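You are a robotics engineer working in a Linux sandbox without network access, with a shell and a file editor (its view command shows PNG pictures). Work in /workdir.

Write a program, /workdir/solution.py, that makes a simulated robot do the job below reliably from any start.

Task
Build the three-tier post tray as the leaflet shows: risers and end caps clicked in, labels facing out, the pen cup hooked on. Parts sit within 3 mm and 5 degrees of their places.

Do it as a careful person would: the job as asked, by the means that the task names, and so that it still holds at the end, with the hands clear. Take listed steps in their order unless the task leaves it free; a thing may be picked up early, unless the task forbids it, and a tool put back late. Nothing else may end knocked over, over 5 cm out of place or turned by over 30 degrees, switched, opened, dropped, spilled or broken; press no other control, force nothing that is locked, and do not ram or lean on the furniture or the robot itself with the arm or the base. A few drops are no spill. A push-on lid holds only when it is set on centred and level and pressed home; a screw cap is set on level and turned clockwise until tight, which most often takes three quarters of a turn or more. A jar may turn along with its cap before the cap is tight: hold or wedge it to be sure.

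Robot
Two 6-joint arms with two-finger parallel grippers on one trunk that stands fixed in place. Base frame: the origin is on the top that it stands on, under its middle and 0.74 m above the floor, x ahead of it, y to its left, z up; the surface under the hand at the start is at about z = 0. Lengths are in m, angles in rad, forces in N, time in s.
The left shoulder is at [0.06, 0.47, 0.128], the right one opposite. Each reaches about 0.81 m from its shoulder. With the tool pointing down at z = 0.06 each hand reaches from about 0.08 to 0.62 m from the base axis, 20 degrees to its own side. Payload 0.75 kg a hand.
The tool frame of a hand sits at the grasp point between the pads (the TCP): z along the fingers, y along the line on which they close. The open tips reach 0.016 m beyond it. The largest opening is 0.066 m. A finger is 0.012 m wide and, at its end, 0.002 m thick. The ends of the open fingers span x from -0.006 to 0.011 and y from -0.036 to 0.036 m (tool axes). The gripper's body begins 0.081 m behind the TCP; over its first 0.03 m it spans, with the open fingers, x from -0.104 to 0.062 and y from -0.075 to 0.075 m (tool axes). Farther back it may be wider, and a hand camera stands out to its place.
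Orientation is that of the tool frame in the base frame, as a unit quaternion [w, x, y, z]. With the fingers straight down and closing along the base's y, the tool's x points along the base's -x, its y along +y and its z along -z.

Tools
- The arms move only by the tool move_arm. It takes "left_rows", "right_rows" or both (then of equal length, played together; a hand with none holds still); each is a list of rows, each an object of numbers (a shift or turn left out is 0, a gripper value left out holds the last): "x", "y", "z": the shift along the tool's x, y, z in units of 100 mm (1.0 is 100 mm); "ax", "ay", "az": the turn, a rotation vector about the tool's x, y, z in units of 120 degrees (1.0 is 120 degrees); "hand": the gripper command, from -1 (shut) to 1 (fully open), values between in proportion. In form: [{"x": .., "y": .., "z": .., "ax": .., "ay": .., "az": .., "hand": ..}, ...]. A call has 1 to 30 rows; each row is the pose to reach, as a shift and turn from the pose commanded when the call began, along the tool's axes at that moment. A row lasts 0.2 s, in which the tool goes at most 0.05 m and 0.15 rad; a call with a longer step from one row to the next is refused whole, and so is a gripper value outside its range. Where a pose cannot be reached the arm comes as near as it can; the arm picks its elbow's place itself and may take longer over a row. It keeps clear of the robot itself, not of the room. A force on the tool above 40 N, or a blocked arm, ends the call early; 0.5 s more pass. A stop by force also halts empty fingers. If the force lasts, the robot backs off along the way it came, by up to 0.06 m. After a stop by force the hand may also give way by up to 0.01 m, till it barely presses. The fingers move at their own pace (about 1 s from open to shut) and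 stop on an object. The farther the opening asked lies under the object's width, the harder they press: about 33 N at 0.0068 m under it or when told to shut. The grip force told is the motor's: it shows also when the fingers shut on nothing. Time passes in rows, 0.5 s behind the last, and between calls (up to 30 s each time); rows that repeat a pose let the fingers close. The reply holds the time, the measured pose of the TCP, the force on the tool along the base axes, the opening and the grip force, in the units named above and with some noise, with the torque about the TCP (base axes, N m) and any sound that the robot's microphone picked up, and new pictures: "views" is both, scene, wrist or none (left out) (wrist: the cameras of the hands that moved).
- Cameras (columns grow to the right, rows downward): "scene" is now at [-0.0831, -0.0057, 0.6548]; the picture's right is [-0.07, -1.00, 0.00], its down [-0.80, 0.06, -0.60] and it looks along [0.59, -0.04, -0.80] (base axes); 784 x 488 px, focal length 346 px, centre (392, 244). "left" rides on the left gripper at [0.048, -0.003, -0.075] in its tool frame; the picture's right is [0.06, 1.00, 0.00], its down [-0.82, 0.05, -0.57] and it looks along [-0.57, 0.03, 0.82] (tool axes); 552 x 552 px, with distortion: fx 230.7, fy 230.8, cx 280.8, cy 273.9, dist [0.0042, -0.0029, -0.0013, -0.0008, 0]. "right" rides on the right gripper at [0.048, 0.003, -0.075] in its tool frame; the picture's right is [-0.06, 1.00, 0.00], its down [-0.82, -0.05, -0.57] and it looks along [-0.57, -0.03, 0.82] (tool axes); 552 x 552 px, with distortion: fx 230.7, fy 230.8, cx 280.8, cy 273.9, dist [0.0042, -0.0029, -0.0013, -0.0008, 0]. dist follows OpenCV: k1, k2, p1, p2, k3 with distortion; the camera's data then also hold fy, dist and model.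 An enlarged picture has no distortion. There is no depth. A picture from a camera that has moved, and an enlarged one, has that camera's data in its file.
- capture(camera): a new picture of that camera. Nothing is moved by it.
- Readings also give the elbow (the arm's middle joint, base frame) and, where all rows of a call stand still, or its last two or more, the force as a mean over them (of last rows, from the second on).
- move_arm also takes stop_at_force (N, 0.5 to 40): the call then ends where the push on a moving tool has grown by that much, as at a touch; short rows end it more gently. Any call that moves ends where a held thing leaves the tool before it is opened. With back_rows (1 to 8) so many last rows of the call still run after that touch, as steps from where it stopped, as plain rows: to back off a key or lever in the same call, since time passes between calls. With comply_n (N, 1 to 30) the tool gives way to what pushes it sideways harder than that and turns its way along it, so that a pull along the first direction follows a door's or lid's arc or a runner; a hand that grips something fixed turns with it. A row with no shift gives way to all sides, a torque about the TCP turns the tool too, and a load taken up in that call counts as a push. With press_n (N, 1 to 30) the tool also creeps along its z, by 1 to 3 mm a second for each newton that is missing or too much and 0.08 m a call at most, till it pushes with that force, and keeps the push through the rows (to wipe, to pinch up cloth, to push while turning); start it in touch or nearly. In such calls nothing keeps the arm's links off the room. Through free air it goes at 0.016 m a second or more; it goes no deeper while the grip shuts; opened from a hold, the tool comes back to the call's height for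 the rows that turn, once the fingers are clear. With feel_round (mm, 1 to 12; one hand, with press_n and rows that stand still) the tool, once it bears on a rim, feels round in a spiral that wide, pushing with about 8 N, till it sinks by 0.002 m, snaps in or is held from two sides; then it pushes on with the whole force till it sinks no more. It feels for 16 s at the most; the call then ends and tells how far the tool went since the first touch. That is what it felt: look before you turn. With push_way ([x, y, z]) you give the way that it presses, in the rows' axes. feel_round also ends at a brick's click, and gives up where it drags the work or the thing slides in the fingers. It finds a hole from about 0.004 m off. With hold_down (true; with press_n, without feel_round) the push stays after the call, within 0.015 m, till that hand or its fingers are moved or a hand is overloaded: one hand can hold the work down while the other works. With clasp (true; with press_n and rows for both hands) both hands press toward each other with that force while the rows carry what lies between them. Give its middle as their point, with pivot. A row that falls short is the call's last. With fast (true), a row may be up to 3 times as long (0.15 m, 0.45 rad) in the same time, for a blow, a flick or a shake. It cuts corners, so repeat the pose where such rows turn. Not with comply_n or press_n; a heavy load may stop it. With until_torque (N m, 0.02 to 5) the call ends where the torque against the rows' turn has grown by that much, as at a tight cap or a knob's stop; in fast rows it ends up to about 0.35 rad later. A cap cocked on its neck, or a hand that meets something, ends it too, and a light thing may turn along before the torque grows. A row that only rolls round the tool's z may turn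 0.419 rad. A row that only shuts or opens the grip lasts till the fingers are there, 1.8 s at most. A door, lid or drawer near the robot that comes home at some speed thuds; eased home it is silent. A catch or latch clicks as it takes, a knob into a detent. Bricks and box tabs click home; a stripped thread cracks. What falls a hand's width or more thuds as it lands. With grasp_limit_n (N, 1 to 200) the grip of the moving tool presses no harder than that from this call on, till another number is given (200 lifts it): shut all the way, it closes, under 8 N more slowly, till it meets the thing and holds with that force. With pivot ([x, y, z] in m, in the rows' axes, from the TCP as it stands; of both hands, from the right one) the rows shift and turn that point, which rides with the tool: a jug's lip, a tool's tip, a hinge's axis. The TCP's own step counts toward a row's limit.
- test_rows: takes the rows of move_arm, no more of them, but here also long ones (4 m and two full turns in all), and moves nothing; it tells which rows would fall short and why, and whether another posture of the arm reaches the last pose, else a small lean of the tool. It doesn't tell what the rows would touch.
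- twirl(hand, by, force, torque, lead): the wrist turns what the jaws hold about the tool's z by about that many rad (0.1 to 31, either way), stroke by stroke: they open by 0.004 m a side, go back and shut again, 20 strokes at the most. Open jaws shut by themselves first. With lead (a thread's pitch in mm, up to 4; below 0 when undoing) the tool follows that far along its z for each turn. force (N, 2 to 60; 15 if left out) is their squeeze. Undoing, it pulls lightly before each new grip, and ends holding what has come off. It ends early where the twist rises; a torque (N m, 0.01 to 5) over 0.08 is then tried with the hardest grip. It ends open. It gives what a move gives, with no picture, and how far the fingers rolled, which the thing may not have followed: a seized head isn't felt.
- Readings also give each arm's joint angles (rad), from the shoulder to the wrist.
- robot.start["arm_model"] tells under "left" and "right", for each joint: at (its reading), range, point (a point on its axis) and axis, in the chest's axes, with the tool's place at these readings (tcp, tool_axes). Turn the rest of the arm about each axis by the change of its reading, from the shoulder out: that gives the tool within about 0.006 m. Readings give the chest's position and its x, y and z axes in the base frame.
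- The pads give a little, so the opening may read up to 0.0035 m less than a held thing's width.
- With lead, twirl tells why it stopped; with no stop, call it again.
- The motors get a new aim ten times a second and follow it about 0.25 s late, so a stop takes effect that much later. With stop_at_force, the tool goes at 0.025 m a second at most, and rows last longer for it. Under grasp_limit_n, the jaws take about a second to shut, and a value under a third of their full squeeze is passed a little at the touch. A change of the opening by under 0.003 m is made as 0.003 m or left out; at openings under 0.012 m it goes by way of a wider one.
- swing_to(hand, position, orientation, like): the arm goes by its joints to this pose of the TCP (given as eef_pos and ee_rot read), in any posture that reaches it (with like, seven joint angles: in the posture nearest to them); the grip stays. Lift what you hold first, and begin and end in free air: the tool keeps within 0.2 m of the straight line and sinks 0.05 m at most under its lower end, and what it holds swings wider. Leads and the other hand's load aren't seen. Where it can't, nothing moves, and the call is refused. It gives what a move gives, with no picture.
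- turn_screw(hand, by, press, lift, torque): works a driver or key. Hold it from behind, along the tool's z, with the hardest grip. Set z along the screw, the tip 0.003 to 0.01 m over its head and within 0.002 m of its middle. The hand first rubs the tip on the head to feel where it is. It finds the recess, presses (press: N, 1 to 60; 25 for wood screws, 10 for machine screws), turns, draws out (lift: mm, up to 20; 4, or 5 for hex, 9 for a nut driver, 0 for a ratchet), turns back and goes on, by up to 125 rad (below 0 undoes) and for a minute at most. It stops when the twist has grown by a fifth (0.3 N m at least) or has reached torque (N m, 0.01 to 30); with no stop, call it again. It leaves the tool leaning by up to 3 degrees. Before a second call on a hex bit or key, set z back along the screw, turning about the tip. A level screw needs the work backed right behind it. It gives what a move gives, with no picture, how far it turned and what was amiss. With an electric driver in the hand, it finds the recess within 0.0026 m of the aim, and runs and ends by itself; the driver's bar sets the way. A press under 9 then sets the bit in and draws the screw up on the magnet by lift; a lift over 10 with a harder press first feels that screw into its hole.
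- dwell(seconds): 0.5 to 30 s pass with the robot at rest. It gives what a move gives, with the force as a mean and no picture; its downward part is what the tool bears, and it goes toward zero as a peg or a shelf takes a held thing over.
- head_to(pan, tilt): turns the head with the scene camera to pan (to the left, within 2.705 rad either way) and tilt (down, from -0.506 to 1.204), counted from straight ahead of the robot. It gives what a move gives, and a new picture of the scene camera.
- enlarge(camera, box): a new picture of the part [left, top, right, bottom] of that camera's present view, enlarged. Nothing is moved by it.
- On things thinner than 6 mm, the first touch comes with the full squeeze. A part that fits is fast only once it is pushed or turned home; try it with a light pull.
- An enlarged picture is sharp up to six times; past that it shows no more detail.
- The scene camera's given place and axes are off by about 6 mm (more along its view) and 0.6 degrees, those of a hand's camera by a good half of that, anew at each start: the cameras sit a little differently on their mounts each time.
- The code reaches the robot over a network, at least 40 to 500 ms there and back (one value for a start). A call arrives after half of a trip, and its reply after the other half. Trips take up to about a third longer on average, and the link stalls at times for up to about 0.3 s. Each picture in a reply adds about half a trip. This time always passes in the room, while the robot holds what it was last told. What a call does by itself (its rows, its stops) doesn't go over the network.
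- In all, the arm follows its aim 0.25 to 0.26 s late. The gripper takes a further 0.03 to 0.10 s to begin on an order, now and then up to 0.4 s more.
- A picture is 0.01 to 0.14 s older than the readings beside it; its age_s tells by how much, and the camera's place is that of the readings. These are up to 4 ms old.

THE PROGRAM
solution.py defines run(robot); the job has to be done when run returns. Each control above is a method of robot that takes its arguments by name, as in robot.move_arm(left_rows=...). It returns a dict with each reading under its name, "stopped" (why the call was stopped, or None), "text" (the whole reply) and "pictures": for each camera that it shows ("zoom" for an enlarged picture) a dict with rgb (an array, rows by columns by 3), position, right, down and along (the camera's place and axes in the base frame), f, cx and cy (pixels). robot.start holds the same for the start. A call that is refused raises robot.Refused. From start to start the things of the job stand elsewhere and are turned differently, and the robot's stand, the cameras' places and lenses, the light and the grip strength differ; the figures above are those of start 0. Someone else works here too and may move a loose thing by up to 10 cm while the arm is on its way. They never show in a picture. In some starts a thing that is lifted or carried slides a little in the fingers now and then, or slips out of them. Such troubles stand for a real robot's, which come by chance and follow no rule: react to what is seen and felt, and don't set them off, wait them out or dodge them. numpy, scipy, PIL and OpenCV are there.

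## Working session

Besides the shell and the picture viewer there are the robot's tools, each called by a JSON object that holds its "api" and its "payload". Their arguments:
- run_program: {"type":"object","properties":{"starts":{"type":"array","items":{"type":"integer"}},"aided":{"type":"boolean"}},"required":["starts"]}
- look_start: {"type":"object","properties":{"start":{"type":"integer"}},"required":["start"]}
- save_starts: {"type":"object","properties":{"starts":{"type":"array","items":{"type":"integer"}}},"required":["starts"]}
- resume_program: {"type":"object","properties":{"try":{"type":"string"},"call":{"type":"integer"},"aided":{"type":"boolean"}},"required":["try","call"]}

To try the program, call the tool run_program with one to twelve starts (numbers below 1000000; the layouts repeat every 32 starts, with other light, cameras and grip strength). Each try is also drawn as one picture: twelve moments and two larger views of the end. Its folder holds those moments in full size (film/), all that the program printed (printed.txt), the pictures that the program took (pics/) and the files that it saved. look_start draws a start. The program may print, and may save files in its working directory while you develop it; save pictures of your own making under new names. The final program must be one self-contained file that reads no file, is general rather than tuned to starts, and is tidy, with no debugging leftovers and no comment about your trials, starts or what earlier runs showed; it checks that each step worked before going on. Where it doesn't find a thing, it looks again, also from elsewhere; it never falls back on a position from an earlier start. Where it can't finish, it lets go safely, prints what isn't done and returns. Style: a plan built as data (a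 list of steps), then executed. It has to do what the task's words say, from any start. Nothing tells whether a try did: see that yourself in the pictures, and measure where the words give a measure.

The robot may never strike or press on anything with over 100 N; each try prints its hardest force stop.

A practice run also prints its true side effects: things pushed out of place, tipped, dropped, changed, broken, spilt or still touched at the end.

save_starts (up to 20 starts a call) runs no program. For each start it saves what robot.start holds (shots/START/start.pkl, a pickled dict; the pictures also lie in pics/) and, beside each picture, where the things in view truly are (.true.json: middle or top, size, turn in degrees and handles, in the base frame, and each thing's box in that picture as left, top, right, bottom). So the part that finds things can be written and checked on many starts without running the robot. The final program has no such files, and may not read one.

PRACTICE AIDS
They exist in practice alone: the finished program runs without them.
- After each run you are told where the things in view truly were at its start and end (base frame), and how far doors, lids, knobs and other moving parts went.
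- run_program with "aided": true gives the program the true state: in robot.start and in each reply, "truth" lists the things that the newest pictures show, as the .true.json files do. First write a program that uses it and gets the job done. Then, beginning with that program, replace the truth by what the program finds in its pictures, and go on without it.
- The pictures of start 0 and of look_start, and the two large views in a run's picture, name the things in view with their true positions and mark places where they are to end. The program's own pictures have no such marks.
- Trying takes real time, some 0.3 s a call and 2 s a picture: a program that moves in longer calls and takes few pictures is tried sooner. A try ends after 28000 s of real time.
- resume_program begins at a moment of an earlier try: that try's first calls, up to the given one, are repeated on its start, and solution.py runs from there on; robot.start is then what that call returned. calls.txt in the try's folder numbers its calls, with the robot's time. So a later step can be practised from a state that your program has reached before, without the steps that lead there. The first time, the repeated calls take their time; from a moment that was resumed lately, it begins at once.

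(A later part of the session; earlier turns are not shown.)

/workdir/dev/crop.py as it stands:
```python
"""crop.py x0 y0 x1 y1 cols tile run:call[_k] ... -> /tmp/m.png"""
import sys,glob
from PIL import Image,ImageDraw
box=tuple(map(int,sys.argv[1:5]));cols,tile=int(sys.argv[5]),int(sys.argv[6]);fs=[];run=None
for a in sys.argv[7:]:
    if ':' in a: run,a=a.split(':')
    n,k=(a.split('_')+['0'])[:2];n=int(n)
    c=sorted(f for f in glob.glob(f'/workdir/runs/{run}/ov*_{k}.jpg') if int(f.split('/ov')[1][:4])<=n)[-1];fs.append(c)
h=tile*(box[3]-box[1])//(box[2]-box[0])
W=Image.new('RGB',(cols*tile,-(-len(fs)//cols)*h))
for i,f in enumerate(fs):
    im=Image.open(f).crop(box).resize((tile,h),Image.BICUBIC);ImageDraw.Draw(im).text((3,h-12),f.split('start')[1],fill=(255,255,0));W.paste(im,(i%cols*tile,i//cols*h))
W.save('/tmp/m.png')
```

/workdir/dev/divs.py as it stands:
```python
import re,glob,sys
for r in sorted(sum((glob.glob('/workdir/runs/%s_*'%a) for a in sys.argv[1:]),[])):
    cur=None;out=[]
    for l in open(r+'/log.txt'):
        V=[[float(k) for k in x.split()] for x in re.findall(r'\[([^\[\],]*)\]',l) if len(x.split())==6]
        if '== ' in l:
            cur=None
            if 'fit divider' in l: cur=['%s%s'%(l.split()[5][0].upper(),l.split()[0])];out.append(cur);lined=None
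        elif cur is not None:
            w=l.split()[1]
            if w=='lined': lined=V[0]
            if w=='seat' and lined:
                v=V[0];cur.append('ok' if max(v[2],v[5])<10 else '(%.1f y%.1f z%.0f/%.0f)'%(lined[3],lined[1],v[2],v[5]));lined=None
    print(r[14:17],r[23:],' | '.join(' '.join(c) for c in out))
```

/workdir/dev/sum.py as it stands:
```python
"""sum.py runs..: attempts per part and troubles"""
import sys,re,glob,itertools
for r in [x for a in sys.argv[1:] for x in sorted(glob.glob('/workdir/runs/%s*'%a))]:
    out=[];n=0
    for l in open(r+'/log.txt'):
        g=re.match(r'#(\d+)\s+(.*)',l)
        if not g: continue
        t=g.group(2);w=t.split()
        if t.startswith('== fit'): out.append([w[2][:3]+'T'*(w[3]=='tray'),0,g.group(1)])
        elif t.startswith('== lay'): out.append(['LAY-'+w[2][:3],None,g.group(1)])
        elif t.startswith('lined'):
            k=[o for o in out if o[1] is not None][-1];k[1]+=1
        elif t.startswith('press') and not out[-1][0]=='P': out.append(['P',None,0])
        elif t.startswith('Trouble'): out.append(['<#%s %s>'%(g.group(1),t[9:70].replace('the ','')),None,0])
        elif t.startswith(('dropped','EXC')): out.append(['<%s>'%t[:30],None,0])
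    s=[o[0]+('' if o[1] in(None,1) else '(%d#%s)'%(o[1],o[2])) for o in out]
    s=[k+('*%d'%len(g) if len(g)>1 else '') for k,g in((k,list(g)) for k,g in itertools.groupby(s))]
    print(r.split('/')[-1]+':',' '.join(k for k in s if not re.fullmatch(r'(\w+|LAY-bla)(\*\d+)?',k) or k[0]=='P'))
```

{"api": "run_program", "payload": {"starts": [110,111,115,120,108,112,114,123,104,125,117,105]}}

```text
start 110: the program ran to its end; ended at 1480 s after 874 calls; force stops 0; side effects: none; picture: runs/024_start110/film.png
truly, at the start (base frame, m): black bottom tray middle [0.285, -0.042, 0.018], turned -90.0 degrees; blue middle tray middle [0.416, 0.256, 0.016], turned -89.0 degrees; orange top tray middle [0.488, -0.382, 0.016], turned 73.0 degrees; green label middle [0.165, -0.186, 0.014], turned -101.0 degrees; yellow label middle [0.176, -0.366, 0.004], turned 36.0 degrees; red label middle [0.18, -0.306, 0.014], turned 100.0 degrees; white divider middle [0.258, -0.35, 0.027], turned 0.0 degrees; white divider middle [0.289, -0.35, 0.027], turned 0.0 degrees; grey pen cup middle [0.495, -0.159, 0.035], turned 158.0 degrees; silver riser middle [0.283, 0.373, 0.044], turned -90.0 degrees; silver riser middle [0.283, 0.328, 0.044], turned -90.0 degrees; silver riser middle [0.283, 0.283, 0.044], turned -90.0 degrees; silver riser middle [0.283, 0.238, 0.044], turned -90.0 degrees; silver riser middle [0.283, 0.193, 0.044], turned -90.0 degrees; silver riser middle [0.283, 0.148, 0.044], turned -90.0 degrees; silver riser middle [0.235, 0.373, 0.044], turned -90.0 degrees
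truly, at the end (base frame, m): black bottom tray middle [0.258, 0.01, 0.018], turned -14.0 degrees; blue middle tray middle [0.259, 0.01, 0.106], turned -14.0 degrees; orange top tray middle [0.258, 0.011, 0.193], turned -14.0 degrees; green label middle [0.239, -0.067, 0.025], turned -14.0 degrees; yellow label middle [0.24, -0.065, 0.112], turned -15.0 degrees; red label middle [0.24, -0.065, 0.199], turned -14.0 degrees; white divider middle [0.294, 0.002, 0.203], turned -14.0 degrees; white divider middle [0.222, 0.02, 0.203], turned -14.0 degrees; grey pen cup middle [0.385, -0.021, 0.176], turned -14.0 degrees; silver riser middle [0.362, -0.08, 0.15], turned -30.0 degrees; silver riser middle [0.392, 0.04, 0.063], turned -60.0 degrees; silver riser middle [0.155, 0.1, 0.063], turned -104.0 degrees; silver riser middle [0.125, -0.02, 0.063], turned -90.0 degrees; silver riser middle [0.361, -0.081, 0.063], turned -178.0 degrees; silver riser middle [0.156, 0.1, 0.15], turned -90.0 degrees; silver riser middle [0.125, -0.02, 0.15], turned -59.0 degrees
The post tray is built.

start 111: the program ran to its end; ended at 1153 s after 814 calls; force stops 0; side effects: none; picture: runs/024_start111/film.png
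truly, at the start (base frame, m): black bottom tray middle [0.293, 0.006, 0.018], turned -98.0 degrees; blue middle tray middle [0.399, 0.316, 0.016], turned -88.0 degrees; orange top tray middle [0.558, -0.174, 0.016], turned -166.0 degrees; green label middle [0.182, -0.351, 0.014], turned 149.0 degrees; yellow label middle [0.162, -0.191, 0.014], turned 75.0 degrees; red label middle [0.189, -0.175, 0.004], turned 71.0 degrees; white divider middle [0.258, -0.3, 0.027], turned 0.0 degrees; white divider middle [0.289, -0.3, 0.027], turned 0.0 degrees; grey pen cup middle [0.453, 0.025, 0.035], turned -83.0 degrees; silver riser middle [0.283, 0.423, 0.044], turned -90.0 degrees; silver riser middle [0.283, 0.378, 0.044], turned -90.0 degrees; silver riser middle [0.283, 0.333, 0.044], turned -90.0 degrees; silver riser middle [0.283, 0.288, 0.044], turned -90.0 degrees; silver riser middle [0.283, 0.243, 0.044], turned -90.0 degrees; silver riser middle [0.283, 0.198, 0.044], turned -90.0 degrees; silver riser middle [0.235, 0.423, 0.044], turned -90.0 degrees
truly, at the end (base frame, m): black bottom tray middle [0.244, 0.031, 0.018], turned -23.0 degrees; blue middle tray middle [0.244, 0.031, 0.106], turned -22.0 degrees; orange top tray middle [0.243, 0.032, 0.193], turned -22.0 degrees; green label middle [0.215, -0.042, 0.025], turned -23.0 degrees; yellow label middle [0.214, -0.042, 0.112], turned -23.0 degrees; red label middle [0.213, -0.041, 0.199], turned -22.0 degrees; white divider middle [0.277, 0.018, 0.203], turned -23.0 degrees; white divider middle [0.209, 0.045, 0.203], turned 157.0 degrees; grey pen cup middle [0.363, -0.021, 0.176], turned -22.0 degrees; silver riser middle [0.107, 0.02, 0.15], turned 96.0 degrees; silver riser middle [0.107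, 0.021, 0.063], turned 66.0 degrees; silver riser middle [0.155, 0.135, 0.063], turned -127.0 degrees; silver riser middle [0.332, -0.074, 0.063], turned -170.0 degrees; silver riser middle [0.154, 0.135, 0.15], turned 142.0 degrees; black end cap middle [0.38, 0.042, 0.211], turned 172.0 degrees; black end cap middle [0.332, -0.072, 0.211], turned 158.0 degrees
The post tray is built.

start 115: the program ran to its end; ended at 1080 s after 861 calls; force stops 0; side effects: none; picture: runs/024_start115/film.png
truly, at the start (base frame, m): black bottom tray middle [0.279, 0.061, 0.018], turned -6.0 degrees; blue middle tray middle [0.406, 0.337, 0.016], turned -84.0 degrees; orange top tray middle [0.514, -0.247, 0.016], turned 16.0 degrees; green label middle [0.196, -0.131, 0.014], turned -96.0 degrees; yellow label middle [0.221, -0.453, 0.004], turned 4.0 degrees; red label middle [0.194, -0.277, 0.014], turned 71.0 degrees; white divider middle [0.258, -0.3, 0.027], turned 0.0 degrees; white divider middle [0.289, -0.3, 0.027], turned 0.0 degrees; grey pen cup middle [0.494, -0.087, 0.035], turned 165.0 degrees; silver riser middle [0.283, 0.423, 0.044], turned -90.0 degrees; silver riser middle [0.283, 0.378, 0.044], turned -90.0 degrees; silver riser middle [0.283, 0.333, 0.044], turned -90.0 degrees; silver riser middle [0.283, 0.288, 0.044], turned -90.0 degrees; silver riser middle [0.283, 0.243, 0.044], turned -90.0 degrees; silver riser middle [0.283, 0.198, 0.044], turned -90.0 degrees; silver riser middle [0.235, 0.423, 0.044], turned -90.0 degrees
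truly, at the end (base frame, m): black bottom tray middle [0.264, 0.032, 0.018], turned -19.0 degrees; blue middle tray middle [0.263, 0.032, 0.106], turned -19.0 degrees; orange top tray middle [0.263, 0.032, 0.193], turned -19.0 degrees; green label middle [0.239, -0.042, 0.025], turned -19.0 degrees; yellow label middle [0.238, -0.042, 0.112], turned -19.0 degrees; red label middle [0.238, -0.042, 0.199], turned -19.0 degrees; white divider middle [0.297, 0.019, 0.203], turned -19.0 degrees; white divider middle [0.227, 0.044, 0.203], turned -19.0 degrees; grey pen cup middle [0.387, -0.01, 0.176], turned -19.0 degrees; silver riser middle [0.128, 0.014, 0.15], turned 100.0 degrees; silver riser middle [0.128, 0.013, 0.063], turned 64.0 degrees; silver riser middle [0.169, 0.13, 0.063], turned 55.0 degrees; silver riser middle [0.4, 0.05, 0.063], turned 177.0 degrees; silver riser middle [0.359, -0.067, 0.063], turned 161.0 degrees; silver riser middle [0.168, 0.131, 0.15], turned 130.0 degrees; silver riser middle [0.358, -0.067, 0.15], turned 146.0 degrees
The post tray is built.

start 120: the program ran to its end; ended at 1206 s after 958 calls; force stops 0; side effects: none; picture: runs/024_start120/film.png
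truly, at the start (base frame, m): black bottom tray middle [0.302, -0.034, 0.018], turned -93.0 degrees; blue middle tray middle [0.416, 0.264, 0.016], turned -93.0 degrees; orange top tray middle [0.476, -0.424, 0.016], turned 140.0 degrees; green label middle [0.253, -0.226, 0.019], turned -98.0 degrees; yellow label middle [0.172, -0.081, 0.014], turned 94.0 degrees; red label middle [0.292, -0.189, 0.004], turned -129.0 degrees; white divider middle [0.258, -0.35, 0.027], turned 0.0 degrees; white divider middle [0.289, -0.35, 0.027], turned 0.0 degrees; grey pen cup middle [0.46, -0.108, 0.035], turned 159.0 degrees; silver riser middle [0.283, 0.373, 0.044], turned -90.0 degrees; silver riser middle [0.283, 0.328, 0.044], turned -90.0 degrees; silver riser middle [0.283, 0.283, 0.044], turned -90.0 degrees; silver riser middle [0.283, 0.238, 0.044], turned -90.0 degrees; silver riser middle [0.283, 0.193, 0.044], turned -90.0 degrees; silver riser middle [0.283, 0.148, 0.044], turned -90.0 degrees; silver riser middle [0.235, 0.373, 0.044], turned -90.0 degrees
truly, at the end (base frame, m): black bottom tray middle [0.257, 0.01, 0.018], turned -14.0 degrees; blue middle tray middle [0.257, 0.011, 0.106], turned -14.0 degrees; orange top tray middle [0.256, 0.011, 0.193], turned -14.0 degrees; green label middle [0.238, -0.066, 0.025], turned -14.0 degrees; yellow label middle [0.238, -0.066, 0.112], turned -14.0 degrees; red label middle [0.239, -0.065, 0.199], turned -14.0 degrees; white divider middle [0.292, 0.002, 0.203], turned -14.0 degrees; white divider middle [0.22, 0.02, 0.203], turned -14.0 degrees; grey pen cup middle [0.383, -0.02, 0.176], turned -14.0 degrees; silver riser middle [0.36, -0.079, 0.15], turned -30.0 degrees; silver riser middle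 [0.153, 0.1, 0.15], turned 152.0 degrees; silver riser middle [0.123, -0.02, 0.063], turned 99.0 degrees; silver riser middle [0.154, 0.1, 0.063], turned 70.0 degrees; silver riser middle [0.36, -0.08, 0.063], turned -179.0 degrees; silver riser middle [0.123, -0.02, 0.15], turned 120.0 degrees; black end cap middle [0.153, 0.101, 0.211], turned 151.0 degrees
The post tray is built.

start 108: the program ran to its end; ended at 1335 s after 1003 calls; force stops 2, the hardest at 44 N; side effects: none; picture: runs/024_start108/film.png
truly, at the start (base frame, m): black bottom tray middle [0.287, 0.048, 0.018], turned -91.0 degrees; blue middle tray middle [0.37, 0.362, 0.016], turned -93.0 degrees; orange top tray middle [0.457, -0.297, 0.016], turned 167.0 degrees; green label middle [0.11, -0.089, 0.014], turned -31.0 degrees; yellow label middle [0.087, -0.35, 0.014], turned -157.0 degrees; red label middle [0.462, -0.057, 0.014], turned -61.0 degrees; white divider middle [0.208, -0.25, 0.027], turned 0.0 degrees; white divider middle [0.239, -0.25, 0.027], turned 0.0 degrees; grey pen cup middle [0.423, 0.131, 0.035], turned -151.0 degrees; silver riser middle [0.233, 0.473, 0.044], turned -90.0 degrees; silver riser middle [0.233, 0.428, 0.044], turned -90.0 degrees; silver riser middle [0.233, 0.383, 0.044], turned -90.0 degrees; silver riser middle [0.233, 0.338, 0.044], turned -90.0 degrees; silver riser middle [0.233, 0.293, 0.044], turned -90.0 degrees; silver riser middle [0.233, 0.248, 0.044], turned -90.0 degrees; silver riser middle [0.185, 0.473, 0.044], turned -90.0 degrees
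truly, at the end (base frame, m): black bottom tray middle [0.259, 0.034, 0.018], turned -25.0 degrees; blue middle tray middle [0.26, 0.035, 0.106], turned -25.0 degrees; orange top tray middle [0.261, 0.034, 0.193], turned -25.0 degrees; green label middle [0.225, -0.036, 0.025], turned -25.0 degrees; yellow label middle [0.226, -0.035, 0.112], turned -25.0 degrees; red label middle [0.227, -0.036, 0.199], turned -26.0 degrees; white divider middle [0.294, 0.018, 0.203], turned -25.0 degrees; white divider middle [0.227, 0.05, 0.203], turned -25.0 degrees; grey pen cup middle [0.38, -0.02, 0.176], turned -25.0 degrees; silver riser middle [0.397, 0.038, 0.15], turned 114.0 degrees; silver riser middle [0.122, 0.031, 0.063], turned 60.0 degrees; silver riser middle [0.176, 0.143, 0.063], turned -132.0 degrees; silver riser middle [0.396, 0.038, 0.063], turned -145.0 degrees; silver riser middle [0.343, -0.074, 0.063], turned 171.0 degrees; silver riser middle [0.123, 0.031, 0.15], turned 180.0 degrees; silver riser middle [0.176, 0.143, 0.15], turned -147.0 degrees
Not done: end cap on the orange tray

start 112: the program ran to its end; ended at 1137 s after 832 calls; force stops 0; side effects: none; picture: runs/024_start112/film.png
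truly, at the start (base frame, m): black bottom tray middle [0.358, -0.054, 0.018], turned -84.0 degrees; blue middle tray middle [0.407, 0.302, 0.016], turned -92.0 degrees; orange top tray middle [0.414, -0.35, 0.016], turned -91.0 degrees; green label middle [0.292, -0.47, 0.019], turned 116.0 degrees; yellow label middle [0.197, -0.435, 0.014], turned -94.0 degrees; red label middle [0.177, -0.223, 0.014], turned 140.0 degrees; white divider middle [0.258, -0.35, 0.027], turned 0.0 degrees; white divider middle [0.289, -0.35, 0.027], turned 0.0 degrees; grey pen cup middle [0.498, -0.111, 0.035], turned 95.0 degrees; silver riser middle [0.283, 0.373, 0.044], turned -90.0 degrees; silver riser middle [0.283, 0.328, 0.044], turned -90.0 degrees; silver riser middle [0.283, 0.283, 0.044], turned -90.0 degrees; silver riser middle [0.283, 0.238, 0.044], turned -90.0 degrees; silver riser middle [0.283, 0.193, 0.044], turned -90.0 degrees; silver riser middle [0.283, 0.148, 0.044], turned -90.0 degrees; silver riser middle [0.235, 0.373, 0.044], turned -90.0 degrees
truly, at the end (base frame, m): black bottom tray middle [0.261, 0.012, 0.018], turned -14.0 degrees; blue middle tray middle [0.262, 0.013, 0.106], turned -14.0 degrees; orange top tray middle [0.262, 0.013, 0.193], turned -14.0 degrees; green label middle [0.242, -0.064, 0.025], turned -14.0 degrees; yellow label middle [0.244, -0.063, 0.112], turned -15.0 degrees; red label middle [0.243, -0.062, 0.199], turned -14.0 degrees; white divider middle [0.297, 0.003, 0.203], turned 166.0 degrees; white divider middle [0.226, 0.023, 0.203], turned -14.0 degrees; grey pen cup middle [0.389, -0.018, 0.176], turned -14.0 degrees; silver riser middle [0.129, -0.017, 0.15], turned 104.0 degrees; silver riser middle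 [0.128, -0.018, 0.063], turned 68.0 degrees; silver riser middle [0.159, 0.102, 0.063], turned -135.0 degrees; silver riser middle [0.364, -0.078, 0.063], turned -179.0 degrees; silver riser middle [0.159, 0.103, 0.15], turned 134.0 degrees; black end cap middle [0.395, 0.043, 0.211], turned -180.0 degrees; black end cap middle [0.365, -0.077, 0.211], turned -165.0 degrees
The post tray is built.

start 114: the program ran to its end; ended at 1398 s after 833 calls; force stops 0; side effects: none; picture: runs/024_start114/film.png
truly, at the start (base frame, m): black bottom tray middle [0.217, -0.022, 0.018], turned -176.0 degrees; blue middle tray middle [0.416, 0.297, 0.016], turned -89.0 degrees; orange top tray middle [0.545, -0.321, 0.016], turned 90.0 degrees; green label middle [0.154, -0.285, 0.014], turned 158.0 degrees; yellow label middle [0.524, -0.141, 0.014], turned -176.0 degrees; red label middle [0.206, -0.179, 0.018], turned -142.0 degrees; white divider middle [0.258, -0.3, 0.027], turned 0.0 degrees; white divider middle [0.289, -0.3, 0.027], turned 0.0 degrees; grey pen cup middle [0.452, 0.052, 0.035], turned -123.0 degrees; silver riser middle [0.283, 0.423, 0.044], turned -90.0 degrees; silver riser middle [0.283, 0.378, 0.044], turned -90.0 degrees; silver riser middle [0.283, 0.333, 0.044], turned -90.0 degrees; silver riser middle [0.283, 0.288, 0.044], turned -90.0 degrees; silver riser middle [0.283, 0.243, 0.044], turned -90.0 degrees; silver riser middle [0.283, 0.198, 0.044], turned -90.0 degrees; silver riser middle [0.235, 0.423, 0.044], turned -90.0 degrees
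truly, at the end (base frame, m): black bottom tray middle [0.251, 0.017, 0.018], turned -25.0 degrees; blue middle tray middle [0.25, 0.017, 0.106], turned -25.0 degrees; orange top tray middle [0.251, 0.018, 0.193], turned -25.0 degrees; green label middle [0.218, -0.054, 0.025], turned -25.0 degrees; yellow label middle [0.218, -0.054, 0.112], turned -24.0 degrees; red label middle [0.217, -0.052, 0.199], turned -25.0 degrees; white divider middle [0.284, 0.003, 0.203], turned -25.0 degrees; white divider middle [0.217, 0.033, 0.203], turned -25.0 degrees; grey pen cup middle [0.37, -0.036, 0.176], turned -25.0 degrees; silver riser middle [0.335, -0.09, 0.15], turned -58.0 degrees; silver riser middle [0.114, 0.012, 0.063], turned 64.0 degrees; silver riser middle [0.166, 0.124, 0.063], turned 64.0 degrees; silver riser middle [0.388, 0.022, 0.063], turned -159.0 degrees; silver riser middle [0.336, -0.091, 0.063], turned 171.0 degrees; silver riser middle [0.114, 0.012, 0.15], turned 94.0 degrees; silver riser middle [0.166, 0.125, 0.15], turned 140.0 degrees
The post tray is built.

start 123: the program ran to its end; ended at 1191 s after 932 calls; force stops 0; side effects: none; picture: runs/024_start123/film.png
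truly, at the start (base frame, m): black bottom tray middle [0.284, 0.042, 0.018], turned -80.0 degrees; blue middle tray middle [0.414, 0.401, 0.016], turned -91.0 degrees; orange top tray middle [0.536, -0.224, 0.016], turned 10.0 degrees; green label middle [0.31, -0.156, 0.014], turned -92.0 degrees; yellow label middle [0.227, -0.392, 0.014], turned 9.0 degrees; red label middle [0.174, -0.326, 0.014], turned -13.0 degrees; white divider middle [0.258, -0.25, 0.027], turned 0.0 degrees; white divider middle [0.289, -0.25, 0.027], turned 0.0 degrees; grey pen cup middle [0.456, -0.007, 0.035], turned 80.0 degrees; silver riser middle [0.283, 0.473, 0.044], turned -90.0 degrees; silver riser middle [0.283, 0.428, 0.044], turned -90.0 degrees; silver riser middle [0.283, 0.383, 0.044], turned -90.0 degrees; silver riser middle [0.283, 0.338, 0.044], turned -90.0 degrees; silver riser middle [0.283, 0.293, 0.044], turned -90.0 degrees; silver riser middle [0.283, 0.248, 0.044], turned -90.0 degrees; silver riser middle [0.235, 0.473, 0.044], turned -90.0 degrees
truly, at the end (base frame, m): black bottom tray middle [0.252, 0.044, 0.018], turned -26.0 degrees; blue middle tray middle [0.252, 0.045, 0.106], turned -26.0 degrees; orange top tray middle [0.252, 0.045, 0.193], turned -26.0 degrees; green label middle [0.218, -0.026, 0.025], turned -26.0 degrees; yellow label middle [0.218, -0.026, 0.112], turned -26.0 degrees; red label middle [0.217, -0.024, 0.199], turned -26.0 degrees; white divider middle [0.285, 0.029, 0.203], turned -26.0 degrees; white divider middle [0.219, 0.062, 0.203], turned -26.0 degrees; grey pen cup middle [0.37, -0.012, 0.176], turned -26.0 degrees; silver riser middle [0.17, 0.154, 0.15], turned 96.0 degrees; silver riser middle [0.335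, -0.064, 0.15], turned 96.0 degrees; silver riser middle [0.116, 0.042, 0.063], turned 41.0 degrees; silver riser middle [0.17, 0.153, 0.063], turned -141.0 degrees; silver riser middle [0.389, 0.047, 0.063], turned -175.0 degrees; silver riser middle [0.335, -0.065, 0.063], turned 169.0 degrees; silver riser middle [0.115, 0.043, 0.15], turned 75.0 degrees
The post tray is built.

start 104: the program ran to its end; ended at 1202 s after 814 calls; force stops 0; side effects: none; picture: runs/024_start104/film.png
truly, at the start (base frame, m): black bottom tray middle [0.238, -0.053, 0.018], turned -177.0 degrees; blue middle tray middle [0.405, 0.312, 0.016], turned -87.0 degrees; orange top tray middle [0.496, -0.333, 0.016], turned 153.0 degrees; green label middle [0.187, -0.512, 0.014], turned 72.0 degrees; yellow label middle [0.501, -0.143, 0.014], turned 38.0 degrees; red label middle [0.164, -0.283, 0.014], turned 74.0 degrees; white divider middle [0.258, -0.35, 0.027], turned 0.0 degrees; white divider middle [0.289, -0.35, 0.027], turned 0.0 degrees; grey pen cup middle [0.45, -0.011, 0.035], turned -96.0 degrees; silver riser middle [0.283, 0.373, 0.044], turned -90.0 degrees; silver riser middle [0.283, 0.328, 0.044], turned -90.0 degrees; silver riser middle [0.283, 0.283, 0.044], turned -90.0 degrees; silver riser middle [0.283, 0.238, 0.044], turned -90.0 degrees; silver riser middle [0.283, 0.193, 0.044], turned -90.0 degrees; silver riser middle [0.283, 0.148, 0.044], turned -90.0 degrees; silver riser middle [0.235, 0.373, 0.044], turned -90.0 degrees
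truly, at the end (base frame, m): black bottom tray middle [0.251, 0.012, 0.018], turned -14.0 degrees; blue middle tray middle [0.251, 0.013, 0.106], turned -14.0 degrees; orange top tray middle [0.251, 0.013, 0.193], turned -14.0 degrees; green label middle [0.23, -0.063, 0.025], turned -15.0 degrees; yellow label middle [0.233, -0.063, 0.112], turned -14.0 degrees; red label middle [0.234, -0.064, 0.199], turned -14.0 degrees; white divider middle [0.287, 0.003, 0.203], turned -14.0 degrees; white divider middle [0.215, 0.021, 0.203], turned -14.0 degrees; grey pen cup middle [0.378, -0.019, 0.176], turned -14.0 degrees; silver riser middle [0.354, -0.077, 0.15], turned -30.0 degrees; silver riser middle [0.117, -0.018, 0.063], turned 75.0 degrees; silver riser middle [0.148, 0.102, 0.063], turned 75.0 degrees; silver riser middle [0.354, -0.078, 0.063], turned -178.0 degrees; silver riser middle [0.148, 0.103, 0.15], turned -75.0 degrees; silver riser middle [0.118, -0.017, 0.15], turned -58.0 degrees; black end cap middle [0.385, 0.043, 0.211], turned 166.0 degrees
The post tray is built.

start 125: the program ran to its end; ended at 1345 s after 898 calls; force stops 0; side effects: none; picture: runs/024_start125/film.png
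truly, at the start (base frame, m): black bottom tray middle [0.29, -0.026, 0.018], turned -94.0 degrees; blue middle tray middle [0.422, 0.298, 0.016], turned -89.0 degrees; orange top tray middle [0.496, -0.322, 0.016], turned -152.0 degrees; green label middle [0.235, -0.526, 0.014], turned 92.0 degrees; yellow label middle [0.15, -0.044, 0.014], turned -165.0 degrees; red label middle [0.185, -0.241, 0.014], turned 12.0 degrees; white divider middle [0.258, -0.35, 0.027], turned 0.0 degrees; white divider middle [0.289, -0.35, 0.027], turned 0.0 degrees; grey pen cup middle [0.435, -0.035, 0.035], turned -101.0 degrees; silver riser middle [0.283, 0.373, 0.044], turned -90.0 degrees; silver riser middle [0.283, 0.328, 0.044], turned -90.0 degrees; silver riser middle [0.283, 0.283, 0.044], turned -90.0 degrees; silver riser middle [0.283, 0.238, 0.044], turned -90.0 degrees; silver riser middle [0.283, 0.193, 0.044], turned -90.0 degrees; silver riser middle [0.283, 0.148, 0.044], turned -90.0 degrees; silver riser middle [0.235, 0.373, 0.044], turned -90.0 degrees
truly, at the end (base frame, m): black bottom tray middle [0.256, 0.009, 0.018], turned -15.0 degrees; blue middle tray middle [0.256, 0.009, 0.106], turned -15.0 degrees; orange top tray middle [0.256, 0.008, 0.193], turned -15.0 degrees; green label middle [0.236, -0.067, 0.025], turned -15.0 degrees; yellow label middle [0.235, -0.067, 0.112], turned -14.0 degrees; red label middle [0.237, -0.068, 0.199], turned -14.0 degrees; white divider middle [0.292, -0.001, 0.203], turned -15.0 degrees; white divider middle [0.22, 0.017, 0.203], turned -15.0 degrees; grey pen cup middle [0.382, -0.025, 0.176], turned -15.0 degrees; silver riser middle [0.358, -0.082, 0.15], turned -29.0 degrees; silver riser middle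 [0.122, -0.019, 0.063], turned 60.0 degrees; silver riser middle [0.154, 0.1, 0.063], turned 58.0 degrees; silver riser middle [0.358, -0.083, 0.063], turned -180.0 degrees; silver riser middle [0.154, 0.1, 0.15], turned -90.0 degrees; silver riser middle [0.122, -0.02, 0.15], turned -76.0 degrees; black end cap middle [0.153, 0.099, 0.211], turned -27.0 degrees
The post tray is built.

start 117: the program ran to its end; ended at 1290 s after 830 calls; force stops 0; side effects: none; picture: runs/024_start117/film.png
truly, at the start (base frame, m): black bottom tray middle [0.286, 0.061, 0.018], turned -79.0 degrees; blue middle tray middle [0.401, 0.393, 0.016], turned -89.0 degrees; orange top tray middle [0.537, -0.268, 0.016], turned -52.0 degrees; green label middle [0.286, -0.371, 0.019], turned 125.0 degrees; yellow label middle [0.154, 0.01, 0.014], turned 71.0 degrees; red label middle [0.164, -0.256, 0.014], turned -109.0 degrees; white divider middle [0.258, -0.25, 0.027], turned 0.0 degrees; white divider middle [0.289, -0.25, 0.027], turned 0.0 degrees; grey pen cup middle [0.463, 0.148, 0.035], turned -165.0 degrees; silver riser middle [0.283, 0.473, 0.044], turned -90.0 degrees; silver riser middle [0.283, 0.428, 0.044], turned -90.0 degrees; silver riser middle [0.283, 0.383, 0.044], turned -90.0 degrees; silver riser middle [0.283, 0.338, 0.044], turned -90.0 degrees; silver riser middle [0.283, 0.293, 0.044], turned -90.0 degrees; silver riser middle [0.283, 0.248, 0.044], turned -90.0 degrees; silver riser middle [0.235, 0.473, 0.044], turned -90.0 degrees
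truly, at the end (base frame, m): black bottom tray middle [0.264, 0.04, 0.018], turned -25.0 degrees; blue middle tray middle [0.264, 0.04, 0.106], turned -25.0 degrees; orange top tray middle [0.263, 0.04, 0.193], turned -25.0 degrees; green label middle [0.23, -0.031, 0.025], turned -25.0 degrees; yellow label middle [0.23, -0.03, 0.112], turned -25.0 degrees; red label middle [0.232, -0.032, 0.199], turned -25.0 degrees; white divider middle [0.296, 0.025, 0.203], turned -25.0 degrees; white divider middle [0.229, 0.055, 0.203], turned -25.0 degrees; grey pen cup middle [0.382, -0.015, 0.176], turned -25.0 degrees; silver riser middle [0.179, 0.148, 0.15], turned 128.0 degrees; silver riser middle [0.127, 0.036, 0.063], turned 49.0 degrees; silver riser middle [0.18, 0.148, 0.063], turned -117.0 degrees; silver riser middle [0.401, 0.045, 0.063], turned -160.0 degrees; silver riser middle [0.349, -0.068, 0.063], turned 170.0 degrees; silver riser middle [0.127, 0.035, 0.15], turned 107.0 degrees; silver riser middle [0.348, -0.067, 0.15], turned 139.0 degrees
The post tray is built.

start 105: the program ran to its end; ended at 1059 s after 826 calls; force stops 0; side effects: none; picture: runs/024_start105/film.png
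truly, at the start (base frame, m): black bottom tray middle [0.32, 0.061, 0.018], turned -89.0 degrees; blue middle tray middle [0.41, 0.398, 0.016], turned -81.0 degrees; orange top tray middle [0.519, -0.292, 0.016], turned 131.0 degrees; green label middle [0.156, -0.368, 0.014], turned -167.0 degrees; yellow label middle [0.161, -0.229, 0.014], turned -97.0 degrees; red label middle [0.187, 0.05, 0.014], turned 32.0 degrees; white divider middle [0.258, -0.25, 0.027], turned 0.0 degrees; white divider middle [0.289, -0.25, 0.027], turned 0.0 degrees; grey pen cup middle [0.46, 0.093, 0.035], turned 26.0 degrees; silver riser middle [0.283, 0.473, 0.044], turned -90.0 degrees; silver riser middle [0.283, 0.428, 0.044], turned -90.0 degrees; silver riser middle [0.283, 0.383, 0.044], turned -90.0 degrees; silver riser middle [0.283, 0.338, 0.044], turned -90.0 degrees; silver riser middle [0.283, 0.293, 0.044], turned -90.0 degrees; silver riser middle [0.283, 0.248, 0.044], turned -90.0 degrees; silver riser middle [0.235, 0.473, 0.044], turned -90.0 degrees
truly, at the end (base frame, m): black bottom tray middle [0.262, 0.046, 0.018], turned -25.0 degrees; blue middle tray middle [0.262, 0.045, 0.106], turned -25.0 degrees; orange top tray middle [0.262, 0.046, 0.193], turned -25.0 degrees; green label middle [0.228, -0.025, 0.025], turned -25.0 degrees; yellow label middle [0.23, -0.026, 0.112], turned -25.0 degrees; red label middle [0.23, -0.025, 0.199], turned -25.0 degrees; white divider middle [0.295, 0.03, 0.203], turned 155.0 degrees; white divider middle [0.227, 0.061, 0.203], turned 155.0 degrees; grey pen cup middle [0.381, -0.009, 0.176], turned -25.0 degrees; silver riser middle [0.347, -0.062, 0.15], turned -56.0 degrees; silver riser middle [0.125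, 0.041, 0.063], turned -132.0 degrees; silver riser middle [0.178, 0.154, 0.063], turned -131.0 degrees; silver riser middle [0.177, 0.153, 0.15], turned -103.0 degrees; silver riser middle [0.125, 0.04, 0.15], turned -101.0 degrees; black end cap middle [0.125, 0.041, 0.211], turned -70.0 degrees; black end cap middle [0.346, -0.062, 0.211], turned -25.0 degrees
The post tray is built.
```

```bash
cd /workdir; cp -r src /tmp/src_024; python3 dev/sum.py 024 | cut -c1-700; python3 dev/divs.py 024 | grep "("; grep -c "heard:.*pop" runs/024_*/log.txt | grep -v ":0"
```

```text
024_start104: ris(2#95) LAY-gre ris(2#322) ris(2#393)
024_start105: LAY-red LAY-pen pen(0#638) <#640 pen cup is not where it was>
024_start108: LAY-end P P LAY-yel oraT(0#505) <#517 right arm stopped: stopped in row 5 (right hand): hel> <dropped orange tray 0.0> end(4#773) <#800 left arm stopped: stopped in row 5 (left hand): force> <#821 left arm stopped: stopped in row 5 (left hand): force> <#840 left arm stopped: stopped in row 5 (left hand): arm w> <#858 left arm stopped: stopped in row 5 (left hand): arm w> <#933 left arm stopped: stopped in row 5 (left hand): held > <dropped end cap 4 0.0> <#991 no end cap is in sight> <#993 no hand gets at end cap 4> <#995 no hand gets at end cap 4>
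024_start110: ris(2#97) P LAY-yel*2 oraT(2#519) LAY-pen P
024_start111: <#73 black tray is not where it was> <#113 black tray is not where it was> ris(0#142) <#144 riser 5 is not where it was> LAY-red
024_start112: LAY-end P P
024_start114: LAY-end P P
024_start115: P P P LAY-yel*2 yel(2#471) LAY-pen end(2#704)
024_start117: LAY-yel ris(7#153) <#204 riser 4 does not go in>
024_start120: LAY-yel P P ris(2#330) P P LAY-red*2 LAY-pen end(2#783) end(3#827)
024_start123: LAY-end <#59 fingers missed end cap 4> P P ris(2#315) ris(2#357) P ris(2#444) LAY-end P
024_start125: LAY-pen LAY-yel P P yel(3#482) P
runs/024_start114/log.txt:1
```

```bash
cd /workdir && grep "end cap\|t=.*stopped" runs/024_start108/log.txt | grep -v "guess\|confirm" | cut -c1-170 | tail -48
```

```text
#25 found end cap 1 True [195.3 378.5 17.0 -0.2 0.1 -0.3]
#26 found end cap 2 True [195.0 333.4 17.1 -0.1 0.2 -0.3]
#27 found end cap 3 True [194.8 288.3 17.2 -0.1 0.1 -0.3]
#29 found end cap 4 True [209.3 214.2 8.8 91.4 -3.9 -4.2]
#48 == lay end cap 4 left [14.0 0.0 9.9 -0.0 -105.5 -0.0] 7.2011 [101.6 301.6 10.0 84.9 -35.2 -35.2]
#70 found end cap 4 True [97.7 305.0 9.2 45.2 -78.8 23.3]
#517    t=678 stopped in row 5 (right hand): the held thing left the tool; the commanded pose is now the measured one
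#698 == fit end cap 3 left [-9.9 0.0 20.4 0.0 145.6 0.0] 0.04 2.0848
#736 #### step end cap True
#736 == fit end cap 2 left [-8.4 0.0 21.4 0.0 151.4 0.0] 0.04 1.7582
#773 #### step end cap True
#773 == fit end cap 4 left [-15.6 0.0 13.9 0.0 117.0 0.0] 0.04 4.8898
#800    t=1066 stopped in row 5 (left hand): the force on the tool passed its limit at 44 N (the readings are from after the stop); the commanded pose is now the measured
#821    t=1094 stopped in row 5 (left hand): the force on the tool passed its limit at 44 N (the readings are from after the stop); the commanded pose is now the measured
#840    t=1118 stopped in row 5 (left hand): the arm was blocked (hand on something outside); the commanded pose is now the measured one
#858    t=1141 stopped in row 5 (left hand): the arm was blocked (hand on something outside); the commanded pose is now the measured one
#872 found end cap 4 True [364.6 330.3 11.2 35.1 84.2 -35.6]
#872 == fit end cap 1 left [-8.4 0.0 21.4 0.0 151.4 0.0] 0.04 1.7139
#907 #### step end cap True
#907 == fit end cap 4 left [-15.6 0.0 13.9 0.0 117.0 0.0] 0.04 5.0443
#933    t=1236 stopped in row 5 (left hand): the held thing left the tool; the commanded pose is now the measured one
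#933 dropped end cap 4 0.0
#991 found end cap 4 False [364.6 329.9 11.1 34.8 84.8 -35.0]
#991 Trouble: no end cap is in sight
#993 found end cap 4 True [127.7 33.6 191.4 67.2 68.6 71.2]
#993 Trouble: no hand gets at the end cap 4
#995 found end cap 4 True [127.7 33.5 191.5 66.8 68.6 71.6]
#995 Trouble: no hand gets at the end cap 4
#995 #### step end cap False
#997 found end cap 4 True [127.6 33.4 191.7 66.0 69.2 72.6]
#1003 Not done: end cap on the orange tray
```

```bash
cd /workdir && awk '{n=substr($1,2)+0} (n>=773 && n<=821) || (n>=907 && n<=933)' runs/024_start108/log.txt | grep -v "held 5\|guess" | cut -c1-140 | sed -n '3,32p;52,80p'; grep -B4 -A6 "heard:.*pop" runs/024_start114/log.txt | cut -c1-120; python3 dev/crop.py 0 0 552 552 4 350 024_start108:780 786 795 798 819 920 928 931
```

```text
#773 #### step end cap True
#773 == fit end cap 4 left [-15.6 0.0 13.9 0.0 117.0 0.0] 0.04 4.8898
#775   look 34.88 0.9074 0.9074 [-21.7 3.2 24.1 -0.3 -0.6 -0.2]
#778   look 47.0 0.9178 0.9178 [-9.1 -0.8 15.4 -0.3 -0.1 0.3]
#780   look 50.24 0.9314 0.9314 [-0.7 0.7 -1.3 0.1 -0.1 -0.1]
#781   grip 0.0183 30.8
#784   held 0.3 [[111.32, 0.84]] [-1.6 0.1 -0.8 -0.1 1.3 0.1]
#787   held 0.3 [[112.28, 0.69], [331.04, 0.55]] [-1.4 0.1 -1.0 -0.1 0.8 0.1]
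#787   seat [0.5 2.0 24.4]
#791   held 0.3 [[115.36, 0.69], [343.73, 0.64]] [-1.3 0.1 -1.1 -0.0 0.8 0.1]
#791   seat [1.2 -1.6 18.1]
#793   pinpoint [[[90.68, 55.77], [236.62, 117.68]], [[5.62, 2.61], [141.31, 87.4]]] [0.2 -2.2 17.9]
#794   lined [0.0 0.0] [0.5 0.3 15.8]
#795   down [0.1 -0.1 8.5] [0.3 -1.2 2.3]
#796   down [0.2 -0.4 6.0] [-0.1 -0.6 1.8]
#796   down [0.2 -0.4 6.0] [-0.1 -0.6 1.8]
#799   held 0.3 [[61.08, 0.75], [236.21, 0.71]] [-1.3 0.2 -1.3 -0.0 1.2 0.0]
#799   seat [1.9 0.7 2.7]
#799   down [1.9 0.7 2.7] [-2.0 -1.1 7.1]
#800    t=1066 stopped in row 5 (left hand): the force on the tool passed its limit at 44 N (the readings are from after the stop); the comm
#800 Trouble: the left arm stopped: stopped in row 5 (left hand): the force on the tool passed its limit at 44 N (the readings are from afte
#806   held 0.3 [[112.76, 0.51], [342.84, 0.63]] [-1.5 0.2 -1.1 -0.0 1.4 0.0]
#806   seat [5.8 1.5 32.1]
#810   held 0.3 [[120.56, 0.51], [378.77, 0.59]] [-1.6 0.1 -0.9 -0.0 1.5 0.0]
#810   seat [1.3 0.3 19.6]
#812   pinpoint [[[85.28, 37.04], [251.71, 122.24]], [[29.24, 13.63], [232.9, 134.49]]] [2.3 1.3 19.9]
#815   lined [0.0 0.0] [0.1 0.4 13.4]
#816   down [-0.1 0.1 10.0] [0.8 -0.6 2.7]
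#817   down [0.1 0.2 5.1] [0.1 -0.4 2.2]
#817   down [0.1 0.2 5.1] [0.1 -0.4 2.2]
#927   lined [0.0 0.0] [0.5 0.2 13.6]
#928   down [0.3 -0.4 8.5] [-0.3 -0.9 2.9]
#929   down [0.6 0.4 5.5] [-0.2 -1.5 2.8]
#929   down [0.6 0.4 5.5] [-0.2 -1.5 2.8]
#932   held 0.3 [[71.36, 0.67], [265.61, 0.6]] [-1.1 0.2 3.3 0.2 1.9 -0.4]
#932   seat [1.8 -1.3 1.2]
#932   down [1.8 -1.3 1.2] [-0.6 0.4 4.3]
#933    t=1236 stopped in row 5 (left hand): the held thing left the tool; the commanded pose is now the measured one
#933 Trouble: the left arm stopped: stopped in row 5 (left hand): the held thing left the tool; the commanded pose is now the measured one
#933 dropped end cap 4 0.0
#808   seat [0.2 0.3 1.1]
#808   down [0.2 0.3 1.1] [-0.5 3.2 4.0]
#809    t=1358 heard: snap
#809   pushed [1.2 1.5 -0.1] [-4.1 -10.0 34.3]
#810    t=1360 heard: pop
#813   after [39.23, 0.61] [-0.0 1.0 0.6]
#821   press 6 [0.9 -0.3 -0.4 0.0 0.2 0.1] [-1.0 0.3 9.2] 0.0
#822    t=1383 heard: snap
#822   press 12 [0.4 -0.4 0.6 -0.3 0.4 0.4] [-1.3 -4.4 18.9] 0.0
#827   seated 23.3132 0.7278 [-0.3 0.2 0.2]
#827   seated 23.3132 0.7278 [-0.3 0.2 0.2]
```

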